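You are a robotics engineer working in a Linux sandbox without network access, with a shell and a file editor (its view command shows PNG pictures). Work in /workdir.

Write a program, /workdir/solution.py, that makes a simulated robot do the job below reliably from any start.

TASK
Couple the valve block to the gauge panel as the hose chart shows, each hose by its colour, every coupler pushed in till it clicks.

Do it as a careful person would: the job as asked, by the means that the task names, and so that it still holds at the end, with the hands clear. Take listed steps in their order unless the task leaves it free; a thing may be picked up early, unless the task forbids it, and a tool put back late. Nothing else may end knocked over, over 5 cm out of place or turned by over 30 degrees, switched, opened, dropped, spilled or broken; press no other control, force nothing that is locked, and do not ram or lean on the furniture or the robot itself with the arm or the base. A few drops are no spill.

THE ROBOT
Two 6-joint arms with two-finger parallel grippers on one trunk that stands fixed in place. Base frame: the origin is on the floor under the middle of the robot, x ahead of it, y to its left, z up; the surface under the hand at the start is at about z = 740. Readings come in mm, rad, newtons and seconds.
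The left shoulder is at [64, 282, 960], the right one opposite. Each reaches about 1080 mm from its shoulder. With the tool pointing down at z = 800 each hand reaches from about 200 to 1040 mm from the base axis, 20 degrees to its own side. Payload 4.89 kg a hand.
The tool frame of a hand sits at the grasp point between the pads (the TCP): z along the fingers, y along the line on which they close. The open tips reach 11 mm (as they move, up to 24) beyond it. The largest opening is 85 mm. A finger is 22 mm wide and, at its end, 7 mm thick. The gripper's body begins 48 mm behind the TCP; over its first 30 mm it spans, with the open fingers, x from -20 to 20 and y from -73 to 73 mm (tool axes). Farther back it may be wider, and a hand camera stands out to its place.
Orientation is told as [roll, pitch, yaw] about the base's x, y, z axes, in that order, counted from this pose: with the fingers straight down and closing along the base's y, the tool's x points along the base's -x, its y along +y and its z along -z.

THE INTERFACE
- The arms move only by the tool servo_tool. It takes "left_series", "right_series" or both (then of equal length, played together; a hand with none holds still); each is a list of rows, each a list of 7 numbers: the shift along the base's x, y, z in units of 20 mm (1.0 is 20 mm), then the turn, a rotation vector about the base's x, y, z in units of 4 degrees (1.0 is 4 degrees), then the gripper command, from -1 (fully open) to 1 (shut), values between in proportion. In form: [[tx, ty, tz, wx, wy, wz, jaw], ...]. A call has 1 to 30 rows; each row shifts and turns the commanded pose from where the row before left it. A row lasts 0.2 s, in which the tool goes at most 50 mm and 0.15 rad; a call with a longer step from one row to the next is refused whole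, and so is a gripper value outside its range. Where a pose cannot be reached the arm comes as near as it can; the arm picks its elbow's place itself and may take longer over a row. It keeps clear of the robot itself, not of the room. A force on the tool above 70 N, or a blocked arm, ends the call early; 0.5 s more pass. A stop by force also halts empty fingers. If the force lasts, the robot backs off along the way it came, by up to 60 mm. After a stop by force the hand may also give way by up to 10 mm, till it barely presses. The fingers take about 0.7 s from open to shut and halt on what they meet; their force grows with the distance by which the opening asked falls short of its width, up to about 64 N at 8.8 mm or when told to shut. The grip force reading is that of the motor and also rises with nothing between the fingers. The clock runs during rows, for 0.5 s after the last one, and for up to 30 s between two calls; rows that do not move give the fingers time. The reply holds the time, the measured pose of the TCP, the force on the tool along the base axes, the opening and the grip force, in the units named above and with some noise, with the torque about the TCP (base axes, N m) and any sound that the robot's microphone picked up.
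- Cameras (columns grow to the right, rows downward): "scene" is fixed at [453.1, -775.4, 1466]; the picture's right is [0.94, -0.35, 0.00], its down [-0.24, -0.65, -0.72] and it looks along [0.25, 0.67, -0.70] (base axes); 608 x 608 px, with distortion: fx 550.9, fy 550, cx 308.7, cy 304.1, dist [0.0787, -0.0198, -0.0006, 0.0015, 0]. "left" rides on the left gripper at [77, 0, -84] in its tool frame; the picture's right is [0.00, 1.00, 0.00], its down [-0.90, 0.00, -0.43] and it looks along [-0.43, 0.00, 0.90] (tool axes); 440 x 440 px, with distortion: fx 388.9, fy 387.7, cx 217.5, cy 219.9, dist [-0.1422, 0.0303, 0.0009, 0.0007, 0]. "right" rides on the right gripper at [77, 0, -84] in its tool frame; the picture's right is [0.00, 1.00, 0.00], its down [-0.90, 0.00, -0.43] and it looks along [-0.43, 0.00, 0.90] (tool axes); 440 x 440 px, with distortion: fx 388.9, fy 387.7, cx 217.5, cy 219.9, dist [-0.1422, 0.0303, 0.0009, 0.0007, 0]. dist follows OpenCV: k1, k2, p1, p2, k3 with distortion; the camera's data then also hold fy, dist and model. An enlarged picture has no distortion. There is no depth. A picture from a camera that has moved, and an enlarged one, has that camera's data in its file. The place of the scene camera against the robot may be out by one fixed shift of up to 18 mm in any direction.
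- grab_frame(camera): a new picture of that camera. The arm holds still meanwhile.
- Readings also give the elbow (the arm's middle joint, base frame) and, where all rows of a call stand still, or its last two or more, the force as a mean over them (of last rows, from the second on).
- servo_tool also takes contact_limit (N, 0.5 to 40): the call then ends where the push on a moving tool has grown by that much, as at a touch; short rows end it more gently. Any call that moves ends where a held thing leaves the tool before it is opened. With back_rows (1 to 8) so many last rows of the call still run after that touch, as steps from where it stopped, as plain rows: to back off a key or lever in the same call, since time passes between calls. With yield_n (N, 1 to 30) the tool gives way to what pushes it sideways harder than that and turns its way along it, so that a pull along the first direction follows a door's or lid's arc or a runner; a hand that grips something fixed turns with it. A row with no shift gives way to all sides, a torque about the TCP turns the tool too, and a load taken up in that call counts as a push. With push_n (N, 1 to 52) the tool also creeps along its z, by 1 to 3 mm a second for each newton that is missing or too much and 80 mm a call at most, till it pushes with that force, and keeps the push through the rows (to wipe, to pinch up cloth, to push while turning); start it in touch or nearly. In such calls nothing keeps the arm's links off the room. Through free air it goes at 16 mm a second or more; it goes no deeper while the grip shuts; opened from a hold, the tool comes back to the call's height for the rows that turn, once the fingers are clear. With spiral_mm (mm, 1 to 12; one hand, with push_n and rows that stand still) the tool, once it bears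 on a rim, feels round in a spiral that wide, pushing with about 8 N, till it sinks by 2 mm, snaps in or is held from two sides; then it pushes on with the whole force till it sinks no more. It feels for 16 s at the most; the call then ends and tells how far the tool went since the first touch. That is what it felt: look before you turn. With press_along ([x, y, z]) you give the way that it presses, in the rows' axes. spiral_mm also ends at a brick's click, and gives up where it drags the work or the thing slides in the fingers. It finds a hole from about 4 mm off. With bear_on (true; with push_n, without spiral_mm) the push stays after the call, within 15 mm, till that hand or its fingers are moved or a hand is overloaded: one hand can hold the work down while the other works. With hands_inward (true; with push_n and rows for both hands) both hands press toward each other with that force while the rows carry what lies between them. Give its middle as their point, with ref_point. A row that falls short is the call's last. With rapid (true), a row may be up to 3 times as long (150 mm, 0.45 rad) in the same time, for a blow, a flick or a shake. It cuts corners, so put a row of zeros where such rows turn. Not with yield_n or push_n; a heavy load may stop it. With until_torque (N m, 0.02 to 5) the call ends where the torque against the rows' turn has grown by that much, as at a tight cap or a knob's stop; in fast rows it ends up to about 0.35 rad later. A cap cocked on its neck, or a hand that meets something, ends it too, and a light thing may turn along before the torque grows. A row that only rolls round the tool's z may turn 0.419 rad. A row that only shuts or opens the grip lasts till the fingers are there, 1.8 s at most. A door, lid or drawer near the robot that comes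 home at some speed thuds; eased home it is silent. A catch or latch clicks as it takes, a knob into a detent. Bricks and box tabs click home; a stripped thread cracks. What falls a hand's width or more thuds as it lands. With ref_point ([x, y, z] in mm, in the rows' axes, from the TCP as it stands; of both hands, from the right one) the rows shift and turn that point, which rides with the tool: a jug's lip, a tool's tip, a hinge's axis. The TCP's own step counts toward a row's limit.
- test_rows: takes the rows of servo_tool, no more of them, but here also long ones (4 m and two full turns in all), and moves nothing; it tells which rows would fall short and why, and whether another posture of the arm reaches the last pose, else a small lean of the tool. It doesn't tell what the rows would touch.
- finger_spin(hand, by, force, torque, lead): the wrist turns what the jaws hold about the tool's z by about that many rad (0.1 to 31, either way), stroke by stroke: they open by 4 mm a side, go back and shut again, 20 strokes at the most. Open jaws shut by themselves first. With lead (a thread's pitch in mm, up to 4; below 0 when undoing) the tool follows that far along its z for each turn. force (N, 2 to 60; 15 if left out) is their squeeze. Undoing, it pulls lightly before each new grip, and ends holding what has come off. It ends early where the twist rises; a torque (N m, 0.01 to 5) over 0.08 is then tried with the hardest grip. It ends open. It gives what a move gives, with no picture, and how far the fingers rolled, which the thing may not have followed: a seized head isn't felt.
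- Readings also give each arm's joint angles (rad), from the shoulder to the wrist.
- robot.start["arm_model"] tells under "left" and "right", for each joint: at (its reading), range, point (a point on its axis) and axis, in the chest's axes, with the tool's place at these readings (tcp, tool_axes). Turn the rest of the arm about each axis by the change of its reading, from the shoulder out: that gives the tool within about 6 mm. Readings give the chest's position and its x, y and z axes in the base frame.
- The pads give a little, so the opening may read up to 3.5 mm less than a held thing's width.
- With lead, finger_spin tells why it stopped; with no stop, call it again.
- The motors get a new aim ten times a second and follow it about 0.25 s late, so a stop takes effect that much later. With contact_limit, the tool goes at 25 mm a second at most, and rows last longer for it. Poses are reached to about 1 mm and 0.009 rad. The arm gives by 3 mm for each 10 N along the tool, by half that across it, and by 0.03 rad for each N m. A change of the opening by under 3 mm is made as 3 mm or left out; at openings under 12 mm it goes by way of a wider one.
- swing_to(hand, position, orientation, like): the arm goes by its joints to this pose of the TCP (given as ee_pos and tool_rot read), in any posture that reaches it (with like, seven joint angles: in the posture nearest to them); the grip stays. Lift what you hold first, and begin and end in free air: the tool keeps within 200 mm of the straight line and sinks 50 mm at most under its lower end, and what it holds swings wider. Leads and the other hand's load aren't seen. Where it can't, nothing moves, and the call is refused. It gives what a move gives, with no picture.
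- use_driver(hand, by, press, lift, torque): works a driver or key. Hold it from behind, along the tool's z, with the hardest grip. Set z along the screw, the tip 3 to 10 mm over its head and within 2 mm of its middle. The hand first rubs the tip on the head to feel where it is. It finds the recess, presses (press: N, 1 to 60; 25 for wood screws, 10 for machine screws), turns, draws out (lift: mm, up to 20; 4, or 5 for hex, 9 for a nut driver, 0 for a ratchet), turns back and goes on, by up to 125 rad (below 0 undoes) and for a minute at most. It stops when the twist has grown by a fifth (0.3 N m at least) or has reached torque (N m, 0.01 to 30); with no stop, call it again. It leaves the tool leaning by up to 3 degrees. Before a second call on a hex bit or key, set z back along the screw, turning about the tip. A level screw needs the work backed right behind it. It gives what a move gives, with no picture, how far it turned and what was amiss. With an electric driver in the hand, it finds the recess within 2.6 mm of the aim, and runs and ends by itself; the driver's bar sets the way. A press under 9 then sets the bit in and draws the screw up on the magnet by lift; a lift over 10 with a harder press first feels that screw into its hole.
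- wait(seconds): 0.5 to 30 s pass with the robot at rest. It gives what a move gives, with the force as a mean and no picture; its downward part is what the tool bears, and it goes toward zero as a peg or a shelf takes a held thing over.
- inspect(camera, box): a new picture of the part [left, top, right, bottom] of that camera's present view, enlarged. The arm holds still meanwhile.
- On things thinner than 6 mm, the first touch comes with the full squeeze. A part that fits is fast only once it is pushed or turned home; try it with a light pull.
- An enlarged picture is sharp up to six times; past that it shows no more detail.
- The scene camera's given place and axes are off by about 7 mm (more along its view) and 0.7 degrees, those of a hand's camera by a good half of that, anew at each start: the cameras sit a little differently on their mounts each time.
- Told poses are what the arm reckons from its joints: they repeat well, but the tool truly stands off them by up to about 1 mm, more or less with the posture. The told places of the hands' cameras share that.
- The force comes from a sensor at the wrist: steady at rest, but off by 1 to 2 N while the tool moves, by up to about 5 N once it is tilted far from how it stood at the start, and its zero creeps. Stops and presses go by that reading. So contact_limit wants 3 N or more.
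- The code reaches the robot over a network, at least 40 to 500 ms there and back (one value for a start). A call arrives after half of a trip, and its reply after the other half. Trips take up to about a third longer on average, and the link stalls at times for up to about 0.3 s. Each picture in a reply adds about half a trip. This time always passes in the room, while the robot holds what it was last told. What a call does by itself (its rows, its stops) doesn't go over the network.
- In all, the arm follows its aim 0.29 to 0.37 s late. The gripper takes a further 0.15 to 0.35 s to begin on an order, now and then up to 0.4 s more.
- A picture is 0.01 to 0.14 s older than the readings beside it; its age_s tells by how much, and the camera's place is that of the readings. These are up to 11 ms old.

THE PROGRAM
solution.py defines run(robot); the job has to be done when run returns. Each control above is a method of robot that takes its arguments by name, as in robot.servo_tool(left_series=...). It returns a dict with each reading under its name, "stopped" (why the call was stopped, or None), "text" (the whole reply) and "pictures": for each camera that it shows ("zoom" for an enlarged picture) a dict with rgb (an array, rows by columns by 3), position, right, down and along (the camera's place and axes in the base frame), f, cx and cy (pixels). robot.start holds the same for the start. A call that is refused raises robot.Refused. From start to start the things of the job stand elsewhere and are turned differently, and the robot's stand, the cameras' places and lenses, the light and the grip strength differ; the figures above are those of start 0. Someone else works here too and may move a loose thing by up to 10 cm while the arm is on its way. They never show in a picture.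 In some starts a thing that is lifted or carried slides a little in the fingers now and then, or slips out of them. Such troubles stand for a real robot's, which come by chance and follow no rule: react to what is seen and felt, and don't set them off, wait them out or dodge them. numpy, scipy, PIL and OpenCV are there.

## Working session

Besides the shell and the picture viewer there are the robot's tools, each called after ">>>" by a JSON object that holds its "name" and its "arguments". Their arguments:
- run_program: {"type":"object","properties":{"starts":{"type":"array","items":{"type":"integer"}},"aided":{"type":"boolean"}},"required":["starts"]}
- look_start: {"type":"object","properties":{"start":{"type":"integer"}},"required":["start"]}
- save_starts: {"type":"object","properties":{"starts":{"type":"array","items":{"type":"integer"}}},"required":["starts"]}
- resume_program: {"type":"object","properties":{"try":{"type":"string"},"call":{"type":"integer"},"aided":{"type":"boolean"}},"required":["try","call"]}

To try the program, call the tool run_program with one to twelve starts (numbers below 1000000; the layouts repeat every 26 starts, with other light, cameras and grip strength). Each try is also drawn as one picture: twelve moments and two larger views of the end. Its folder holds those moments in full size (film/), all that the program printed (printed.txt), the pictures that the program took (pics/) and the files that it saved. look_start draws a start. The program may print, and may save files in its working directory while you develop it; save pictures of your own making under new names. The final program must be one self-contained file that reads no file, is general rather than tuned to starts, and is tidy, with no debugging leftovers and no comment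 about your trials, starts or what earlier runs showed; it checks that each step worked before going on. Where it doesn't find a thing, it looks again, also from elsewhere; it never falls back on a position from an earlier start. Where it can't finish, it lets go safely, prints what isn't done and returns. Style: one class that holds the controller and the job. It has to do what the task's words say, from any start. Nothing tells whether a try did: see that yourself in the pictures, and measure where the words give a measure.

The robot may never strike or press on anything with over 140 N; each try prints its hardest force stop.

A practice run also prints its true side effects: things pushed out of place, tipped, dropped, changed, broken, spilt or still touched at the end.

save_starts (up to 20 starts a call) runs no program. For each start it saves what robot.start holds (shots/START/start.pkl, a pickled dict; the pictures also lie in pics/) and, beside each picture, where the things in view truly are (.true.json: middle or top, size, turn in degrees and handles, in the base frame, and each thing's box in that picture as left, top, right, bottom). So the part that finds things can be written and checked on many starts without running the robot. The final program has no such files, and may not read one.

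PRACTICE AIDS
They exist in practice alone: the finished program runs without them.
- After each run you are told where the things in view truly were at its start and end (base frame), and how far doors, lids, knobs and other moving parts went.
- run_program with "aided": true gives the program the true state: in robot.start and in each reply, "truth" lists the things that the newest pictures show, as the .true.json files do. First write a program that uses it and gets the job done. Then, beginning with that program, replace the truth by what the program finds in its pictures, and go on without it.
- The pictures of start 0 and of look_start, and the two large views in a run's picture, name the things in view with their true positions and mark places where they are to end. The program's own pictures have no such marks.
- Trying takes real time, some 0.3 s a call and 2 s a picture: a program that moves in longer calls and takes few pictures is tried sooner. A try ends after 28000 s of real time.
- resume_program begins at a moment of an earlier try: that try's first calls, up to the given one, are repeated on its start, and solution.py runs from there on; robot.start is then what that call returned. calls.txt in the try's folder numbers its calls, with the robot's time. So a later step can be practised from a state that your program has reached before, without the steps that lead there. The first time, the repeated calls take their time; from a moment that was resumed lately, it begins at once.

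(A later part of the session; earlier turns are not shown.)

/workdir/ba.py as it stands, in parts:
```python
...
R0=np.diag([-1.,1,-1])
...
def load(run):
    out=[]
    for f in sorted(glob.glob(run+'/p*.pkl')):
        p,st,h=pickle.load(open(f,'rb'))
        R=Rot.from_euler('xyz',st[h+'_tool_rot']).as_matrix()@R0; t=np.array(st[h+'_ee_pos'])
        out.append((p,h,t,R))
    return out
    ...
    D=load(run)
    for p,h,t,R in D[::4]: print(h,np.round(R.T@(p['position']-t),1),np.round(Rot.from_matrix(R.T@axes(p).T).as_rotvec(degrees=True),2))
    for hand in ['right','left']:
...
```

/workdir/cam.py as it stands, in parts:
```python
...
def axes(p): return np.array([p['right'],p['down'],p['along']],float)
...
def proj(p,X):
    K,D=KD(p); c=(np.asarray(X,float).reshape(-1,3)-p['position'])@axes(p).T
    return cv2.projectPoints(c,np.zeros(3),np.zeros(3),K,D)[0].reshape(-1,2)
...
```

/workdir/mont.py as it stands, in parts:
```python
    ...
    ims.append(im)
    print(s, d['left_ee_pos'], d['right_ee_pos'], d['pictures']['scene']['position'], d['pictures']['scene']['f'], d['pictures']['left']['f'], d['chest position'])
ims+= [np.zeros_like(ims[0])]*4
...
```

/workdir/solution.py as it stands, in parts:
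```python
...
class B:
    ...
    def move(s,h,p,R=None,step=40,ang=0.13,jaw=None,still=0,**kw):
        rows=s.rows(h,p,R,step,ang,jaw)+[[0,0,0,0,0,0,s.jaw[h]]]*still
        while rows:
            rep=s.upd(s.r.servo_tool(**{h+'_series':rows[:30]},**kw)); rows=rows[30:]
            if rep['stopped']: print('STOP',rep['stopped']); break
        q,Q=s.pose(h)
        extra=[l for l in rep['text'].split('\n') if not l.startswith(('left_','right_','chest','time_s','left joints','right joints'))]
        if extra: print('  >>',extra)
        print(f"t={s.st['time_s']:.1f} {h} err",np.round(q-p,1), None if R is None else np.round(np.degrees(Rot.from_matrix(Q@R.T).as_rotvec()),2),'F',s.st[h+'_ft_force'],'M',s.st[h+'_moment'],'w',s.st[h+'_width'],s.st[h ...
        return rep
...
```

```bash
cd /workdir; cat > t.py <<'E'
from ba import *
def fix(p,x):
    p=dict(p); A=Rot.from_rotvec(x[3:6]).as_matrix()@axes(p); p['position']=p['position']-A.T@x[:3]; p['right'],p['down'],p['along']=A; return p
run=sorted(glob.glob('runs/*'))[-1]; x=pickle.load(open('runs/005_start0/cal_right.p','rb')); ims=[]
for i,ax in [(0,0),(1,1),(2,1)]:
    p,st,_=pickle.load(open(f'{run}/p{i:03d}.pkl','rb')); p=fix(p,x)
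    R=Rot.from_euler('xyz',st['left_tool_rot']).as_matrix()@R0; t=np.array(st['left_ee_pos'])
    k=2; Z,U=np.meshgrid(np.arange(-260,40,1/k),np.arange(-120,130,1/k),indexing='ij')
    uv=proj(p,t+U.reshape(-1,1)*R[:,ax]+Z.reshape(-1,1)*R[:,2]).reshape(*U.shape,2).astype(np.float32)
    o=cv2.remap(p['rgb'],uv[...,0],uv[...,1],cv2.INTER_CUBIC); o=(255*(o/255.)**0.55).astype(np.uint8); g=o.copy()
    for z in range(-260,40,20): cv2.line(g,(0,(z+260)*k),(500,(z+260)*k),(255,255,0)); cv2.putText(o,str(z),(0,(z+260)*k),0,.4,(255,0,0))
    for u in range(-120,130,20): cv2.line(g,((u+120)*k,0),((u+120)*k,600),(255,255,0)); cv2.putText(o,str(u),((u+120)*k,595),0,.35,(255,0,0))
    ims.append(cv2.addWeighted(o,.75,g,.25,0))
cv2.imwrite('v/a.png',np.hstack(ims)[...,::-1])
E
python3 t.py
```

```text
(no output)
```

View /workdir/v/a.png

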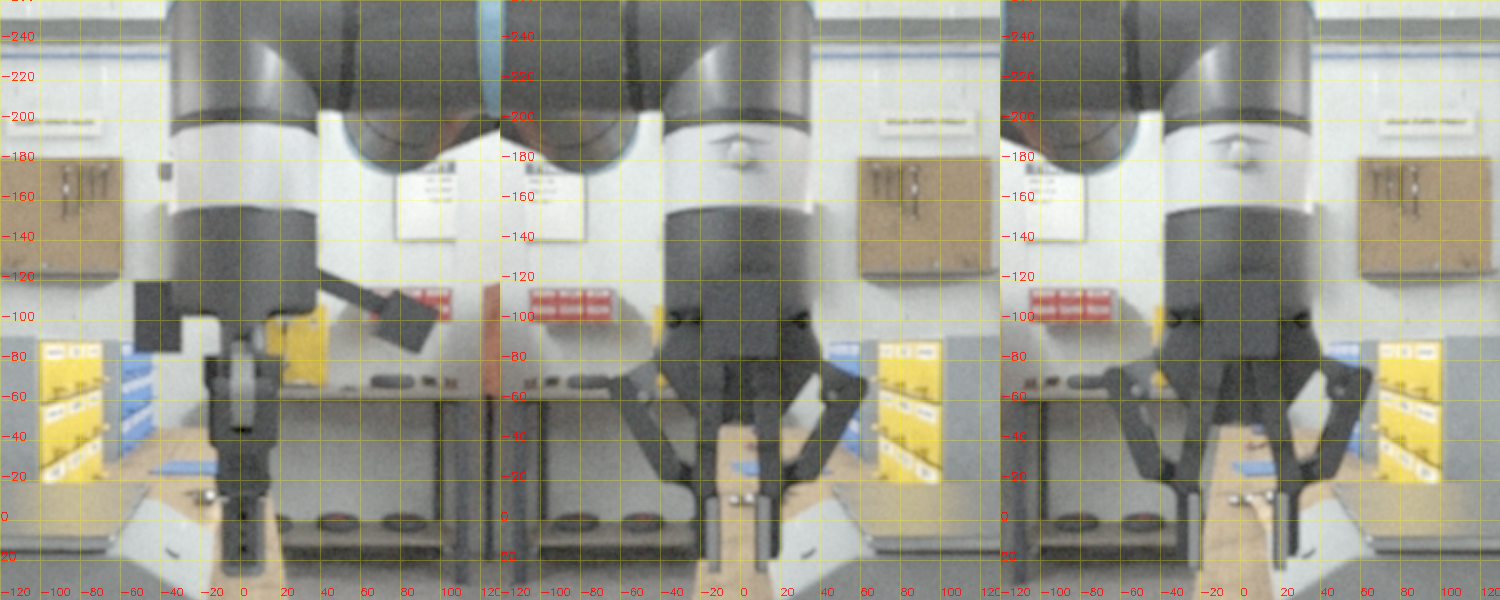

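```bash
cd /workdir
cat > t.py <<'E'
from cam import *
import json, collections
np.set_printoptions(suppress=True,precision=2,linewidth=200)
S=collections.defaultdict(list); ims=[]
for s in range(26):
    d=pickle.load(open(f'shots/{s}/start.pkl','rb'))
    for h in ['left','right']:
        p=d['pictures'][h]; im=cv2.GaussianBlur(p['rgb'].astype(np.float32),(0,0),1)
        T=json.load(open(f'shots/{s}/pics/000_{h}.true.json'))['things']
        px=im[150:300,60:380].reshape(-1,3); px=px[px.min(1)>np.percentile(px.min(1),50)]; ref=np.median(px,0); S['ref'].append(ref)
        for t in T:
            if 'coupler' in t['name'] and 'box' in t:
                u,v=proj(p,t['centre'])[0]
                if 15<u<425 and 15<v<280:
                    c=im[int(v)-1:int(v)+2,int(u)-1:int(u)+2].reshape(-1,3).mean(0); S[t['name']].append(c/ref)
        if s%3==0: ims.append(p['rgb'][::2,::2])
for k,v in S.items():
    v=np.array(v); print(k,len(v),np.percentile(v,[0,10,50,90,100],axis=0).T)
cv2.imwrite('v/a.png',np.vstack([np.hstack(ims[i:i+6]) for i in range(0,18,6)])[...,::-1])
E
python3 t.py
```

```text
ref 52 [[ 98.63 109.01 125.56 145.94 174.22]
 [101.37 112.61 128.1  154.92 175.5 ]
 [ 95.11 109.75 125.01 152.48 174.51]]
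blue coupler 43 [[0.28 0.29 0.34 0.38 0.5 ]
 [0.38 0.52 0.55 0.6  0.64]
 [0.5  0.93 1.03 1.1  1.15]]
yellow coupler 45 [[0.71 1.05 1.41 1.5  1.57]
 [0.68 0.86 1.16 1.25 1.3 ]
 [0.21 0.26 0.29 0.37 0.61]]
black coupler 48 [[0.25 0.28 0.31 0.36 0.45]
 [0.24 0.27 0.31 0.34 0.44]
 [0.24 0.27 0.31 0.35 0.44]]
red coupler 45 [[0.57 0.94 1.12 1.23 1.27]
 [0.25 0.27 0.3  0.34 0.41]
 [0.22 0.24 0.27 0.32 0.38]]
green coupler 19 [[0.31 0.35 0.4  0.44 0.48]
 [0.6  0.65 0.79 0.83 0.9 ]
 [0.33 0.37 0.43 0.46 0.51]]
orange coupler 2 [[1.57 1.57 1.59 1.61 1.61]
 [0.82 0.82 0.84 0.85 0.85]
 [0.33 0.33 0.34 0.36 0.36]]
```

View /workdir/v/a.png

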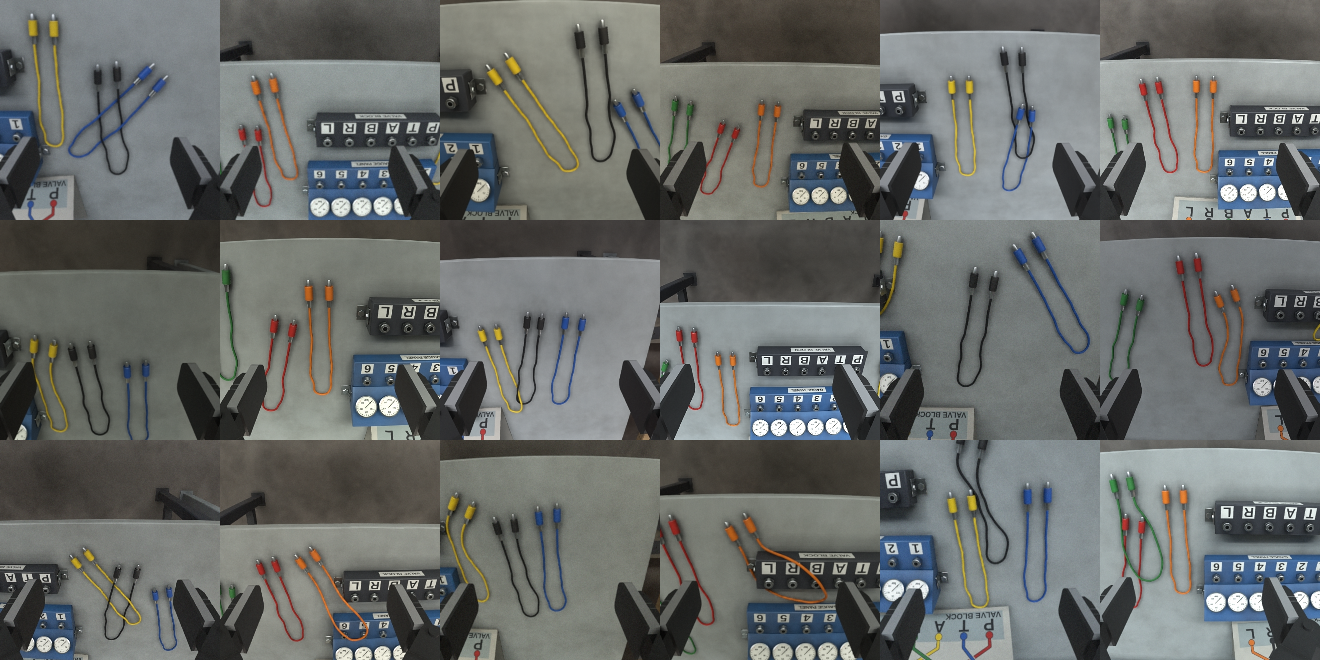

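```bash
cd /workdir; cat > core.py <<'E'
"""Couple the valve block to the gauge panel as the hose chart shows.

Lengths are in mm, angles in degrees, forces in N.  A hand's attitude is a yaw about the
vertical and a pitch that swings the fingers toward the side of the hand camera.
"""
import itertools

import cv2
import numpy as np
from scipy.ndimage import map_coordinates
from scipy.optimize import least_squares
from scipy.spatial.transform import Rotation

HANDS = ("left", "right")
UP = np.array([0.0, 0.0, 1.0])

# Hue range of each hose colour; black is told by its darkness.
HUES = {"red": (-25, 12), "orange": (12, 35), "yellow": (35, 70), "green": (85, 170), "blue": (195, 255)}
COLOURS = (*HUES, "black")

# The rig, from the middle of the valve ports at bench level: x away from the robot, y to its left.
PORT_NAMES = ("PTABRL", "123456")
VALVE, GAUGE = 0, 1
ROW_X, ROW_PITCH, ROW_TOP = (0.0, 138.0), (46.0, 54.0), (42.0, 34.0)
LABEL_SIZE, LABEL_X, PORT_RISE = 26.5, -29.0, 14.0
BENCH_X, BENCH_Y = (-165.0, 520.0), 640.0
# Fixed things as x from, x to, half width, height at the front, height at the back.
FIXTURES = ((-46, 20, 138, 42, 42), (-11, 11, 126, 56, 56), (-30, 2, 166, 32, 32),
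            (90, 160, 162, 34, 34), (127, 149, 146, 48, 48), (160, 262, 162, 40, 100),
            (188, 232, 192, 32, 32), (275, 520, 330, 10, 420), (520, 900, 900, 500, 500))

# A coupler: steel nose, coloured sleeve, steel ferrule.
NOSE, SLEEVE, FERRULE, RADIUS = 13.0, 28.0, 15.0, 8.0

# Points of a hand in its tool frame.
CAMERA, CAMERA_TILT = np.array([77.0, 0.0, -84.0]), 25.5
HEEL = np.array([-11.0, 0.0, 24.0])     # fingertip corner that takes a lying coupler
TOE = np.array([11.0, 0.0, 24.0])       # fingertip corner that pushes a standing one home
OPEN, AJAR = 85.0, 28.0


class Trouble(Exception):
    """A step did not work out."""


class HoseJob:
    """Controller of the two arms and the job of coupling the hoses."""

    def __init__(self, robot):
        self.robot = robot
        self.state = dict(robot.start)
        self.sounds = []
        self.opening = dict.fromkeys(HANDS, OPEN)
        self.mount = {hand: np.zeros(6) for hand in HANDS}
        self.tint = {hand: np.ones(3) for hand in HANDS}
        self.arms = {hand: self.measure_arm(hand) for hand in HANDS}
        self.rig = {}
        self.origin = np.array([720.0, 0.0, 740.0])
        self.rig_axes = np.eye(3)
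        self.chart = {}
        self.plugged = {}
        self.busy = None

    # ------------------------------------------------------------------ geometry

    @staticmethod
    def turn(axis, angle):
        return Rotation.from_euler(axis, angle, degrees=True).as_matrix()

    @staticmethod
    def attitude(yaw, pitch):
        """Tool axes as columns."""
        cy, sy = np.cos(np.radians(yaw)), np.sin(np.radians(yaw))
        cp, sp = np.cos(np.radians(pitch)), np.sin(np.radians(pitch))
        return np.array([[-cy * cp, -sy, -cy * sp], [-sy * cp, cy, -sy * sp], [sp, 0.0, -cp]])

    @staticmethod
    def wrap(angle):
        return (angle + 180.0) % 360.0 - 180.0

    def to_base(self, points):
        return np.asarray(points, float) @ self.rig_axes.T + self.origin

    def to_rig(self, points):
        return (np.asarray(points, float) - self.origin) @ self.rig_axes

    @staticmethod
    def label_place(row, column):
        return np.array([ROW_X[row] + LABEL_X, (2.5 - column) * ROW_PITCH[row], ROW_TOP[row]])

    def port_place(self, port, hand=None):
        """Middle of a port's mouth; with a hand, as that arm reckons it."""
        local = self.label_place(*port) + [-LABEL_X, 0.0, PORT_RISE]
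        if hand is None:
            return self.to_base(local)
        return self.rig[hand][:3] + self.turn("z", self.rig[hand][3]) @ local

    # ------------------------------------------------------------------ reach and clearance

    def measure_arm(self, hand):
        model = self.state["arm_model"][hand]
        points = np.array(model["point"]) + self.state["chest position"]
        across = np.array(model["axis"][1])
        planar = points - np.outer(points @ across, across)
        hand_link = np.linalg.norm(points[6] - points[5] - (points[6] - points[5]) @ np.array(model["axis"][6])
                                   * np.array(model["axis"][6]))
        wrist = points[5] + np.array(model["axis"][5]) * ((points[6] - points[5]) @ np.array(model["axis"][5]))
        return {"base": points[0], "offset": (points[5] - points[0]) @ across, "link": hand_link,
                "tool": np.linalg.norm(np.array(model["tcp"]) + self.state["chest position"] - wrist),
                "span": np.linalg.norm(planar[3] - planar[1]) + np.linalg.norm(planar[4] - planar[3])}

    def heading(self, hand, place):
        away = np.asarray(place) - self.arms[hand]["base"]
        return np.degrees(np.arctan2(away[1], away[0]))

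    def unwind(self, hand, place, yaw):
        """The turn of that yaw which the wrist can take at this place."""
        heading = self.heading(hand, place)
        return heading + self.wrap(yaw - heading)

    def posture(self, hand, place, axes):
        """Spare reach of the arm, roll of its last joint, and the places of its two wrist housings."""
        arm = self.arms[hand]
        wrist = place - arm["tool"] * axes[:, 2]
        away = wrist - arm["base"]
        swing = np.arctan2(away[1], away[0]) - np.arcsin(arm["offset"] / max(np.hypot(*away[:2]), 200.0))
        ahead = np.array([np.cos(swing), np.sin(swing), 0.0])
        x, y, z = axes[:, 2]
        link = np.array([-z * ahead[0], -z * ahead[1], x * ahead[0] + y * ahead[1]])
        link /= max(np.linalg.norm(link), 1e-6)
        joint = wrist - arm["link"] * link
        spare = arm["span"] - np.hypot((joint - arm["base"]) @ ahead, joint[2] - arm["base"][2])
        roll = np.degrees(np.arctan2(link @ axes[:, 1], -link @ axes[:, 0]))
        return spare, roll, np.array([wrist, joint])

    def reaches(self, hand, place, yaw, pitch, margin=12.0):
        spare, roll, _ = self.posture(hand, place, self.attitude(yaw, pitch))
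        return spare > margin and abs(roll) < 160.0 and abs(self.wrap(yaw - self.heading(hand, place))) < 160.0

    @staticmethod
    def hand_parts(opening):
        """Corners of the convex parts of a hand, in its tool frame: fingers first."""
        inner = opening / 2
        tip = 24.0 - 13.0 * (opening / OPEN) ** 2.5
        parts = []
        for side in (-1, 1):
            pad = itertools.product((-11, 11), (inner, inner + 7), (tip, tip - 38))
            back = itertools.product((-11, 11), (inner + 7, inner + 12), (tip - 6, tip - 38))
            link = [*itertools.product((-15, 15), (inner + 2, inner + 32), (tip - 42,)),
                    *itertools.product((-19, 19), (10, 66 + opening / 12), (-62, -82))]
            parts += [np.array(list(part), float) * [1, side, 1] for part in (pad, back, link)]
        ring = [(39 * np.cos(a), 39 * np.sin(a)) for a in np.arange(8) * np.pi / 4]
        parts.append(np.array([(x, y, z) for x, y in ring for z in (-100, -150, -200)]))
        parts.append(np.array(list(itertools.product((-54, -30), (-20, 20), (-84, -120))), float))
        parts.append(np.array([(x, y, z) for x, z in ((65, -97), (88, -83), (98, -104), (76, -115))
                               for y in (-15, 15)], float))
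        return parts

    def hull_points(self, opening):
        """Points that outline a hand."""
        points = [(a + b) / 2 for part in self.hand_parts(opening)
                  for a, b in itertools.combinations_with_replacement(part, 2)]
        return np.unique(np.round(points), axis=0)

    def gap_to_fixtures(self, points):
        """Distance of each point from the blocks, the chart and the standing couplers."""
        x, y, z = self.to_rig(points).T
        gap = np.full(len(x), 1e3)
        for x0, x1, half, front, back in FIXTURES:
            top = np.interp(x, (x0, x1), (front, back))
            slope = np.hypot(1.0, (back - front) / (x1 - x0))
            outside = np.stack([np.maximum(x0 - x, x - x1), np.abs(y) - half, (z - top) / slope])
            gap = np.minimum(gap, np.linalg.norm(np.maximum(outside, 0), axis=0) + np.minimum(outside.max(0), 0))
        for port in self.plugged:
            px, py, pz = self.to_rig(self.port_place(port))
            gap = np.minimum(gap, np.maximum(np.hypot(x - px, y - py) - RADIUS, z - pz - SLEEVE - FERRULE - 5))
        return gap

    def clearance(self, hand, place, yaw, pitch, outline):
        axes = self.attitude(yaw, pitch)
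        housings = self.posture(hand, place, axes)[2]
        return min(self.gap_to_fixtures(place + outline @ axes.T).min(), self.gap_to_fixtures(housings).min() - 70.0)

    # ------------------------------------------------------------------ arm control

    def note(self, reply):
        self.state.update(reply)
        if reply.get("heard"):
            self.sounds.append(str(reply["heard"]))
        return reply

    def pose(self, hand):
        axes = Rotation.from_euler("xyz", self.state[hand + "_tool_rot"]).as_matrix() @ self.attitude(0, 0)
        return np.array(self.state[hand + "_ee_pos"], float), axes

    def angles(self, hand):
        place, axes = self.pose(hand)
        yaw = np.degrees(np.arctan2(-axes[0, 1], axes[1, 1]))
        return self.unwind(hand, place, yaw), np.degrees(np.arctan2(axes[2, 0], -axes[2, 2]))

    def point(self, hand, local):
        place, axes = self.pose(hand)
        return place + axes @ local

    def force(self, hand):
        return np.array(self.state[hand + "_ft_force"], float)

    def row(self, hand, shift=(0, 0, 0), turn=(0, 0, 0)):
        jaw = float(np.clip(1 - 2 * self.opening[hand] / OPEN, -1, 1))
        return [float(v) / 20 for v in shift] + [float(np.degrees(v)) / 4 for v in turn] + [jaw]

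    def play(self, hand, rows, **options):
        """Run the rows; tells whether they all ran."""
        for first in range(0, len(rows), 30):
            reply = self.note(self.robot.servo_tool(**{hand + "_series": rows[first:first + 30]}, **options))
            if reply["stopped"] or "out of reach" in reply["text"]:
                return False
        return True

    def follow(self, hand, poses, speed=45.0, rest=0, **options):
        """Go through poses (place, yaw, pitch), drawn in toward the arm's base where they are too far."""
        place, axes = self.pose(hand)
        last = np.r_[place, self.angles(hand)]
        rows = []
        for goal, yaw, pitch in poses:
            goal = np.r_[goal, self.unwind(hand, goal, yaw), pitch]
            change = goal - last
            count = max(1, int(np.ceil(max(np.linalg.norm(change[:3]) / speed, np.hypot(*change[3:]) / 7.5))))
            for step in range(1, count + 1):
                now = last + change * step / count
                next_place, next_axes = now[:3], self.attitude(*now[3:])
                for _ in range(4):
                    lack = 6.0 - self.posture(hand, next_place, next_axes)[0]
                    inward = (self.arms[hand]["base"] - next_place) * [1, 1, 0]
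                    next_place = next_place + max(lack, 0.0) * inward / np.linalg.norm(inward)
                turn = Rotation.from_matrix(next_axes @ axes.T).as_rotvec()
                parts = int(np.ceil(max(np.linalg.norm(next_place - place) / 49, np.linalg.norm(turn) / 0.148, 0.1)))
                rows += [self.row(hand, (next_place - place) / parts, turn / parts)] * parts
                place, axes = next_place, next_axes
            last = goal
        return self.play(hand, rows + [self.row(hand)] * rest, **options)

    def go(self, hand, place, yaw, pitch, **options):
        return self.follow(hand, [(place, yaw, pitch)], **options)

    def shift(self, hand, by, speed=10.0, rest=0, **options):
        """Move the commanded place, whatever the tool is bearing on."""
        count = max(1, int(np.ceil(np.linalg.norm(by) / speed)))
        return self.play(hand, [self.row(hand, np.asarray(by) / count)] * count + [self.row(hand)] * rest, **options)

    def set_jaws(self, hand, opening):
        self.opening[hand] = opening
        self.play(hand, [self.row(hand)])
        return self.state[hand + "_width"]

    def travel(self, hand, place, yaw, pitch, speed=45.0, over=230.0):
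        """Go to a pose by way of the free air over the bench."""
        self.take_over(hand)
        start = self.pose(hand)[0]
        level = self.origin[2] + over
        poses = []
        if start[2] < level - 5:
            poses.append((np.r_[start[:2], level], *self.angles(hand)))
        if place[2] < level - 5:
            poses.append((np.r_[place[:2], level], yaw, pitch))
        if not self.follow(hand, poses + [(place, yaw, pitch)], speed=speed):
            raise Trouble(f"the {hand} arm was held up on its way")

    def park(self, hand):
        side = 1 if hand == "left" else -1
        self.travel(hand, np.array([480.0, side * 560.0, self.origin[2] + 330.0]), 0.0, 0.0)

    def take_over(self, hand):
        """Only one arm is over the bench at a time."""
        if self.busy != hand:
            other = self.busy = HANDS[1 - HANDS.index(hand)]
            self.park(other)
            self.busy = hand

    # ------------------------------------------------------------------ cameras

    def picture(self, hand, around=None, span=90.0):
        """A picture of a hand camera; around a place, an enlarged one about span wide."""
        if around is None:
            shot = self.note(self.robot.grab_frame(camera=hand))["pictures"][hand]
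        else:
            whole = around[0]
            middle = self.project(whole, around[1])[0]
            half = np.clip(span / 2 * whole["K"][0, 0] / np.linalg.norm(around[1] - whole["origin"]), 40, 200)
            middle = np.clip(middle, half, whole["rgb"].shape[0] - half)
            box = [int(v) for v in np.r_[middle - half, middle + half]]
            shot = self.note(self.robot.inspect(camera=hand, box=box))["pictures"]["zoom"]
        view = {"hand": hand, "rgb": shot["rgb"].astype(np.float32), "tool": self.pose(hand),
                "opening": self.state[hand + "_width"], "lens": np.array(shot.get("dist", np.zeros(5)), float),
                "K": np.array([[shot["f"], 0, shot["cx"]], [0, shot.get("fy", shot["f"]), shot["cy"]], [0, 0, 1.0]]),
                "told": (np.array(shot["position"], float), np.array([shot["right"], shot["down"], shot["along"]]))}
        return self.mounted(view, self.mount[hand])

    @staticmethod
    def mounted(view, mount):
        """The view with its camera's place and axes corrected for the way it sits on its mount."""
        origin, axes = view["told"]
        axes = Rotation.from_rotvec(mount[3:], degrees=True).as_matrix() @ axes
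        return {**view, "origin": origin - mount[:3] @ axes, "axes": axes}

    @staticmethod
    def project(view, points):
        local = (np.reshape(points, (-1, 3)) - view["origin"]) @ view["axes"].T
        x, y = np.clip(local[:, :2] / np.maximum(local[:, 2:], 1.0), -1.5, 1.5).T
        k1, k2, p1, p2, k3 = view["lens"]
        r2 = x * x + y * y
        scale = 1 + r2 * (k1 + r2 * (k2 + r2 * k3))
        bent = np.c_[x * scale + 2 * p1 * x * y + p2 * (r2 + 2 * x * x), y * scale + p1 * (r2 + 2 * y * y) + 2 * p2 * x * y]
        return bent * np.diag(view["K"])[:2] + view["K"][:2, 2]

    @staticmethod
    def straighten(view, pixels):
        """Pixels as directions in the camera's axes, with a depth of one."""
        flat = cv2.undistortPointsIter(np.asarray(pixels, float).reshape(-1, 1, 2), view["K"], view["lens"],
                                       None, None, (cv2.TERM_CRITERIA_COUNT, 20, 0)).reshape(-1, 2)
        return np.c_[flat, np.ones(len(flat))]

    @staticmethod
    def on_level(view, directions, level):
        rays = directions @ view["axes"]
        return view["origin"] + rays * ((level - view["origin"][2]) / np.minimum(rays[:, 2], -1e-3))[:, None]

    def vantage(self, hand, target, distance, yaw, pitch=CAMERA_TILT, aside=0.0):
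        """A pose in reach that has the camera look at the target, as near to this attitude as may be."""
        heading = self.heading(hand, target)
        off = self.wrap(yaw - heading)
        for cut, share in sorted(itertools.product(range(0, 65, 5), (1.0, 0.75, 0.5, 0.25, 0.0)),
                                 key=lambda c: c[0] + 0.2 * abs(off) * (1 - c[1])):
            axes = self.attitude(heading + off * share, pitch - cut)
            sight = self.attitude(heading + off * share, pitch - cut - CAMERA_TILT)[:, 2]
            place = target - distance * sight - axes @ CAMERA + aside * axes[:, 1]
            place[2] = max(place[2], self.origin[2] + 170.0)
            if pitch - cut > -45 and self.reaches(hand, place, heading + off * share, pitch - cut):
                return place, heading + off * share, pitch - cut
        return None

    def look(self, hand, target, distance, yaw, pitch=CAMERA_TILT, aside=0.0):
        pose = self.vantage(hand, target, distance, yaw, pitch, aside)
        if pose is None:
            return None
        self.opening[hand] = OPEN
        self.travel(hand, *pose)
        return self.picture(hand)

    def unhidden(self, view):
        """Pixels that the hand's own fingers leave free."""
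        free = np.ones(view["rgb"].shape[:2], np.uint8)
        place, axes = view["tool"]
        for part in self.hand_parts(view["opening"])[:6]:
            corners = self.project(view, place + part @ axes.T)
            cv2.fillConvexPoly(free, cv2.convexHull(np.round(corners).astype(np.int32)), 0)
        size = int(view["K"][0, 0] / 40) | 1
        return cv2.erode(free, np.ones((size, size), np.uint8)) > 0

    # ------------------------------------------------------------------ finding the rig

    def find_labels(self, view):
        """Corners of the white port labels in a view, as directions."""
        white = cv2.GaussianBlur(view["rgb"].min(2), (0, 0), 0.7)
        bright = (white > 0.6 * np.percentile(white, 90)).astype(np.uint8)
        labels = []
        for contour in cv2.findContours(bright, cv2.RETR_LIST, cv2.CHAIN_APPROX_NONE)[0]:
            if cv2.contourArea(contour, True) > -120:
                continue
            hull = cv2.convexHull(contour)
            quad = cv2.approxPolyDP(hull, 0.04 * cv2.arcLength(hull, True), True).reshape(-1, 2).astype(float)
            if len(quad) != 4 or quad.min() < 5 or quad.max() > len(white) - 6:
                continue
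            flat = self.on_level(view, self.straighten(view, quad), self.origin[2] + np.mean(ROW_TOP))
            if np.abs(np.linalg.norm(flat - np.roll(flat, 1, 0), axis=1) - LABEL_SIZE).max() > 6:
                continue
            edges = [self.fit_edge(view, white, quad[i], quad[(i + 1) % 4], quad.mean(0)) for i in range(4)]
            if all(edge is not None for edge in edges):
                corners = np.cross(np.roll(edges, 1, 0), edges)
                labels.append(corners / corners[:, 2:])
        return labels

    def fit_edge(self, view, white, start, end, inside):
        """The straight edge of a label between two rough corners, as a line in the camera's axes."""
        normal = np.array([end[1] - start[1], start[0] - end[0]]) / np.linalg.norm(end - start)
        normal *= np.sign(normal @ (start - inside))
        steps = np.arange(-1.5, 4.01, 0.25)
        feet = start + np.linspace(0.15, 0.85, 12)[:, None] * (end - start)
        probes = feet[:, None] + steps[:, None] * normal
        fall = -np.diff(map_coordinates(white, [probes[..., 1], probes[..., 0]], order=3), axis=1)
        if fall.max(1).min() <= 0:
            return None
        fall = np.maximum(fall - 0.5 * fall.max(1, keepdims=True), 0)
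        points = self.straighten(view, feet + (fall @ (steps[1:] - 0.125) / fall.sum(1))[:, None] * normal)[:, :2]
        _, spread, directions = np.linalg.svd(points - points.mean(0))
        if spread[1] / np.sqrt(len(points)) * view["K"][0, 0] > 0.3:
            return None
        return np.r_[directions[1], -directions[1] @ points.mean(0)]

    def name_labels(self, view, labels):
        """Match labels to the rig's pattern: pairs of port and corners, and the rig's place and yaw."""
        ports = list(itertools.product((VALVE, GAUGE), range(6)))
        pattern = np.array([self.label_place(*port) for port in ports])
        seen = np.array([self.on_level(view, corners, self.origin[2] + np.mean(ROW_TOP)).mean(0) for corners in labels])
        best, best_score = ([], None), 0.0
        for yaw in range(-12, 13, 2):
            turned = pattern @ self.turn("z", yaw).T
            for centre, anchor in itertools.product(seen, turned):
                miss = np.linalg.norm((seen[:, None] - (turned + centre - anchor))[..., :2], axis=2)
                score = np.maximum(1 - (miss.min(1) / 11) ** 2, 0).sum()
                if score > best_score:
                    pairs = [(ports[m.argmin()], corners) for m, corners in zip(miss, labels) if m.min() < 11]
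                    best, best_score = (pairs, np.r_[(centre - anchor)[:2], self.origin[2], yaw]), score
        return best

    def find_rig(self):
        """Find the two blocks roughly, by their labels."""
        for y, x in itertools.product((0.0, -150.0, 150.0, -300.0, 300.0), (0.0, 100.0, -100.0)):
            hand = "right" if y <= 0 else "left"
            view = self.look(hand, np.array([760.0 + x, y - 30.0, self.origin[2]]), 440.0, 0.0, 5.0)
            pairs, rig = self.name_labels(view, self.find_labels(view)) if view else ([], None)
            if len(pairs) >= 8:
                self.origin, self.rig_axes = rig[:3], self.turn("z", rig[3])
                return
        raise Trouble("the valve block and the gauge panel were not found")

    def calibrate(self, hand):
        """Fit the camera's mount and the rig's place to the labels, seen from several sides."""
        target = self.to_base([45.0, 0.0, 40.0])
        heading = self.heading(hand, target)
        sightings, views = [], 0
        for yaw, pitch, distance in ((0, 15, 320), (65, 10, 320), (65, -20, 280), (0, -25, 280), (-65, -20, 280),
                                     (-65, 10, 320), (-30, 0, 360), (30, 0, 360), (0, -10, 400)):
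            if views >= 6:
                break
            view = self.look(hand, target, distance, heading + yaw, pitch)
            found = 0
            for corners in self.find_labels(view) if view else []:
                for port in itertools.product((VALVE, GAUGE), range(6)):
                    flat = self.to_rig(self.on_level(view, corners, self.origin[2] + ROW_TOP[port[0]]))
                    if np.linalg.norm(flat.mean(0) - self.label_place(*port)) < 20:
                        signs = np.sign(flat - flat.mean(0)) * [1, 1, 0]
                        sightings.append((view, corners, self.label_place(*port) + signs * LABEL_SIZE / 2))
                        found += 1
            views += found >= 3
        if views < 4:
            raise Trouble(f"the {hand} camera saw too few labels")

        def misses(x):
            turn = self.turn("z", x[9])
            out = []
            for view, corners, model in sightings:
                view = self.mounted(view, x[:6])
                local = (model @ turn.T + x[6:9] - view["origin"]) @ view["axes"].T
                out.append((local[:, :2] / local[:, 2:] - corners[:, :2]).ravel() * view["K"][0, 0])
            return np.concatenate(out)

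        yaw = np.degrees(np.arctan2(self.rig_axes[1, 0], self.rig_axes[0, 0]))
        fit = least_squares(misses, np.r_[np.zeros(6), self.origin, yaw], loss="cauchy", f_scale=0.6)
        if np.median(np.abs(fit.fun)) > 0.8:
            raise Trouble(f"the labels do not fit the {hand} camera's views")
        self.mount[hand], self.rig[hand] = fit.x[:6], fit.x[6:]
        rig = np.mean(list(self.rig.values()), axis=0)
        self.origin, self.rig_axes = rig[:3], self.turn("z", rig[3])
        self.tint[hand] = self.bench_tint([sighting[0] for sighting in sightings[::4]])

    def bench_tint(self, views):
        """The colour cast of a camera, from the grey bench in front of the valve block."""
        spots = self.to_base(list(itertools.product(range(-150, -70, 10), range(-200, 201, 20), [0])))
        samples = []
        for view in views:
            u, v = np.round(self.project(view, spots)).astype(int).T
            inside = (np.minimum(u, v) >= 0) & (np.maximum(u, v) < len(view["rgb"]))
            samples.append(cv2.blur(view["rgb"], (5, 5))[v[inside], u[inside]])
        samples = np.concatenate(samples)
        return np.median(samples / samples.mean(1, keepdims=True), axis=0)

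    # ------------------------------------------------------------------ finding couplers

    def paint(self, view, scale):
        """Number of the hose colour at each pixel, or -1; scale is in pixels per mm."""
        rgb = cv2.GaussianBlur(view["rgb"], (0, 0), max(0.6, 0.3 * scale)) / self.tint[view["hand"]].astype(np.float32)
        hue, saturation, value = cv2.split(cv2.cvtColor(rgb / 255, cv2.COLOR_RGB2HSV))
        hue = np.where(hue > 300, hue - 360, hue)
        small = cv2.resize(rgb.min(2) / 255, None, fx=0.25, fy=0.25, interpolation=cv2.INTER_AREA)
        size = int(11 * scale) | 1
        ground = cv2.morphologyEx(small, cv2.MORPH_CLOSE, cv2.getStructuringElement(cv2.MORPH_ELLIPSE, (size, size)))
        ground = cv2.resize(ground, value.shape[::-1])
        painted = np.full(value.shape, -1, np.int8)
        painted[(value < 0.6 * ground) & (saturation < 0.3)] = COLOURS.index("black")
        for number, (low, high) in enumerate(HUES.values()):
            painted[(hue >= low) & (hue < high) & (saturation > 0.3) & (saturation * value > 0.045)] = number
        return painted

    def top_view(self, view, height=RADIUS):
        """The painted view as a map of the bench, one cell per mm: -1 bare, -2 not seen."""
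        scale = view["K"][0, 0] / (view["origin"][2] - self.origin[2])
        painted = np.where(self.unhidden(view), self.paint(view, scale), -2).astype(np.float32)
        x, y = np.mgrid[BENCH_X[0]:BENCH_X[1], -BENCH_Y:BENCH_Y]
        pixels = self.project(view, self.to_base(np.c_[x.ravel(), y.ravel(), np.full(x.size, height)]))
        pixels = pixels.reshape(*x.shape, 2).astype(np.float32)
        return cv2.remap(painted, pixels, None, cv2.INTER_NEAREST, borderValue=-2).astype(np.int8)

    def read_map(self, plan, points):
        """Cells of a bench map at points given in the rig's x and y."""
        cells = np.round(points[..., :2] - [BENCH_X[0], -BENCH_Y]).astype(int)
        inside = np.all((cells >= 0) & (cells < plan.shape), axis=-1)
        cells = np.clip(cells, 0, np.array(plan.shape) - 1)
        return np.where(inside, plan[cells[..., 0], cells[..., 1]], -2)

    def find_couplers(self, plan, colour):
        """Lying couplers of a colour on a bench map, best first: middle of the sleeve, yaw, tilt and score."""
        number = COLOURS.index(colour)
        dense = cv2.blur((plan == number).astype(np.float32), (13, 13))
        spots = np.argwhere(dense[::2, ::2] > 0.6) * 2.0 + [BENCH_X[0], -BENCH_Y]
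        spots = spots[self.gap_to_fixtures(self.to_base(np.c_[spots, np.full(len(spots), RADIUS)])) > 0]
        yaws = np.arange(0, 360, 7.5)
        turns = np.array([self.turn("z", yaw)[:2, :2] for yaw in yaws])

        def share(backward, across):
            offsets = np.array(list(itertools.product(backward, across)), float) @ turns.transpose(0, 2, 1)
            return (self.read_map(plan, spots[:, None, None] + offsets) == number).mean(2)

        body = share(range(-12, 13, 4), (-6, -3, 0, 3, 6))
        spots, body = spots[body.max(1) > 0.6], body[body.max(1) > 0.6]
        hose = np.max([share((34, 37, 40, 43), (side,)) for side in (-3, 0, 3)], axis=0)
        score = (body + 0.3 * hose - 0.5 * share(range(-12, 13, 4), (-12, 12))
                 - 0.4 * share((-20, -24, -28), (-6, 0, 6)) - 0.3 * share((20, 24), (-7, 7))
                 - 0.1 * share((-34, -38, -42), (-2, 2)))
        found = []
        while score.size and score.max() > 0.62:
            spot, yaw = np.unravel_index(score.argmax(), score.shape)
            found.append({"colour": colour, "middle": self.to_base([*spots[spot], RADIUS]), "tilt": 0.0,
                          "yaw": self.wrap(yaws[yaw] + self.rig["right"][3]), "score": score.max()})
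            offsets = (spots - spots[spot]) @ turns[yaw]
            score[(np.abs(offsets[:, 0]) < 26) & (np.abs(offsets[:, 1]) < 13)] = 0
        return found

    def nose_axis(self, coupler):
        return self.attitude(coupler["yaw"], coupler["tilt"])[:, 0]

    def sleeve_gap(self, view, directions, middle, yaw, tilt):
        """How far directions of a view pass outside the outline of a sleeve, in mm."""
        ring = np.linspace(0, 2 * np.pi, 24, endpoint=False)
        rims = np.array([(end, RADIUS * np.cos(a), RADIUS * np.sin(a)) for end in (-SLEEVE / 2, SLEEVE / 2) for a in ring])
        local = (middle + rims @ self.attitude(yaw, tilt).T - view["origin"]) @ view["axes"].T
        flat = local[:, :2] / local[:, 2:]
        outline = flat[cv2.convexHull(flat.astype(np.float32), returnPoints=False).ravel()]
        edges = np.roll(outline, -1, 0) - outline
        normals = edges[:, ::-1] * [1, -1] / np.linalg.norm(edges, axis=1, keepdims=True)
        return (directions[:, :2] @ normals.T - (outline * normals).sum(1)).max(1) * local[:, 2].mean()

    def fit_sleeve(self, views, coupler):
        """The coupler's pose, fitted to the outline of its sleeve in enlarged views."""
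        outlines = []
        for view in views:
            scale = view["K"][0, 0] / np.linalg.norm(view["middle"] - view["origin"])
            mask = (self.paint(view, scale) == COLOURS.index(coupler["colour"])).astype(np.uint8)
            for step, size in ((cv2.MORPH_CLOSE, 2.5), (cv2.MORPH_OPEN, 3.0)):
                size = int(size * scale) | 1
                mask = cv2.morphologyEx(mask, step, cv2.getStructuringElement(cv2.MORPH_ELLIPSE, (size, size)))
            contours = cv2.findContours(mask, cv2.RETR_EXTERNAL, cv2.CHAIN_APPROX_NONE)[0]
            if not contours:
                return None
            directions = self.straighten(view, np.concatenate(contours)[::4])
            near = np.abs(self.sleeve_gap(view, directions, view["middle"], coupler["yaw"], 0.0)) < 7
            if near.sum() < 8 * scale:
                return None
            outlines.append((view, directions[near], scale))

        def misses(x):
            gaps = [self.sleeve_gap(view, directions, x[:3], x[3], x[4]) - x[5] for view, directions, _ in outlines]
            return np.r_[np.concatenate(gaps), x[4] / 30, x[5]]

        x = np.r_[coupler["middle"], coupler["yaw"], 0.0, 0.0]
        for tolerance in (2.0, 0.4):
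            fit = least_squares(lambda change: misses(x + change), np.zeros(6), loss="cauchy", f_scale=tolerance,
                                x_scale=[1, 1, 1, 4, 4, 1], max_nfev=40)
            x = x + fit.x
        length = sum(2 * (SLEEVE + 2 * RADIUS) * scale / 4 for _, _, scale in outlines)
        return {**coupler, "middle": x[:3], "yaw": self.wrap(x[3]), "tilt": x[4], "swell": x[5],
                "fit": (np.abs(fit.fun) < 0.8).sum() / length}

    def examine(self, hand, coupler):
        """Look at a coupler closely from two places; gives its exact pose and the map round it."""
        views, plan = [], None
        for aside in (45.0, -45.0):
            whole = self.look(hand, coupler["middle"], 280.0, coupler["yaw"], 20.0, aside)
            if whole is None:
                raise Trouble(f"the {hand} camera cannot get over the {coupler['colour']} coupler")
            plan = self.top_view(whole)
            found = [(np.linalg.norm(c["middle"] - coupler["middle"]), n, c)
                     for n, c in enumerate(self.find_couplers(plan, coupler["colour"]))]
            if not found or min(found)[0] > 20:
                raise Trouble(f"the {coupler['colour']} coupler is no longer where it was seen")
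            coupler = min(found)[2]
            views.append({**self.picture(hand, (whole, coupler["middle"])), "middle": coupler["middle"]})
        fitted = self.fit_sleeve(views, coupler)
        if fitted is None or fitted["fit"] < 0.45:
            raise Trouble(f"the {coupler['colour']} coupler was not made out")
        if fitted["middle"][2] < self.origin[2] + RADIUS + 2 and abs(fitted["tilt"]) < 7:
            fitted["tilt"] = 0.0
        return fitted, plan

    def survey(self, hand):
        """A map of this hand's side of the bench."""
        side = 1 if hand == "left" else -1
        plan = None
        for y in (470.0, 260.0):
            view = self.look(hand, self.to_base([20.0, side * y, 0.0]), 420.0, 0.0, 20.0)
            if view:
                part = self.top_view(view)
                plan = part if plan is None else np.where((part > -2) & self.nearer(side * y, side * 470.0) | (plan == -2), part, plan)
        return plan

    @staticmethod
    def nearer(this, other):
        y = np.arange(-BENCH_Y, BENCH_Y)
        return (np.abs(y - this) < np.abs(y - other))[None]

    # ------------------------------------------------------------------ handling couplers

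    def grasp_pose(self, coupler, lean):
        """Pose that has the fingertips round a sleeve, with the hand leaning back over the hose."""
        own = self.attitude(coupler["yaw"], coupler["tilt"])
        heel = coupler["middle"] - 2.0 * own[:, 0] + 7.0 * own[:, 2]
        pitch = lean + coupler["tilt"]
        return heel - self.attitude(coupler["yaw"], pitch) @ HEEL, coupler["yaw"], pitch

    def can_grasp(self, hand, coupler, lean):
        place, yaw, pitch = self.grasp_pose(coupler, lean)
        return (0 <= pitch <= 62 and self.reaches(hand, place, yaw, pitch, 16.0)
                and self.clearance(hand, place, yaw, pitch, self.outline) > 5)

    def plug_yaw(self, hand, port, lean):
        """The best yaw for plugging with a hand that leans so against the coupler, or None."""
        mouth = self.port_place(port)
        standing = [self.port_place(other) for other in self.plugged]
        options = []
        for yaw in range(-80, 81, 10):
            axes = self.attitude(yaw, lean - 90.0)
            place = mouth + 18.0 * UP - axes @ HEEL
            if not self.reaches(hand, place + 30.0 * UP, yaw, lean - 90.0, 16.0):
                continue
            if self.clearance(hand, place, yaw, lean - 90.0, self.outline) < 4:
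                continue
            lens = place + axes @ CAMERA
            room = min([np.linalg.norm((lens - other)[:2]) for other in standing] + [70.0])
            options.append((0.25 * abs(yaw) - room, yaw))
        return min(options)[1] if options else None

    def pick(self, hand, coupler, lean):
        """Take a lying coupler; gives the place of its nose's tip in the tool frame."""
        place, yaw, pitch = self.grasp_pose(coupler, lean)
        place[2] = max(place[2], place[2] + self.rig[hand][2] + 1.0 - (place + self.attitude(yaw, pitch) @ HEEL)[2])
        self.opening[hand] = AJAR
        self.travel(hand, place + 22.0 * UP, yaw, pitch)
        self.go(hand, place + 18.0 * UP, yaw, pitch)
        self.picture(hand)
        self.go(hand, place, yaw, pitch, speed=3.0, contact_limit=6.0)
        short = self.pose(hand)[0][2] - place[2]
        if short > 3.0:
            self.shift(hand, 40.0 * UP)
            raise Trouble(f"the fingers met something beside the {coupler['colour']} coupler")
        place, axes = self.pose(hand)
        nose = (coupler["middle"] + (SLEEVE / 2 + NOSE) * self.nose_axis(coupler) - place) @ axes * [1, 0, 1]
        width = self.set_jaws(hand, 0.0)
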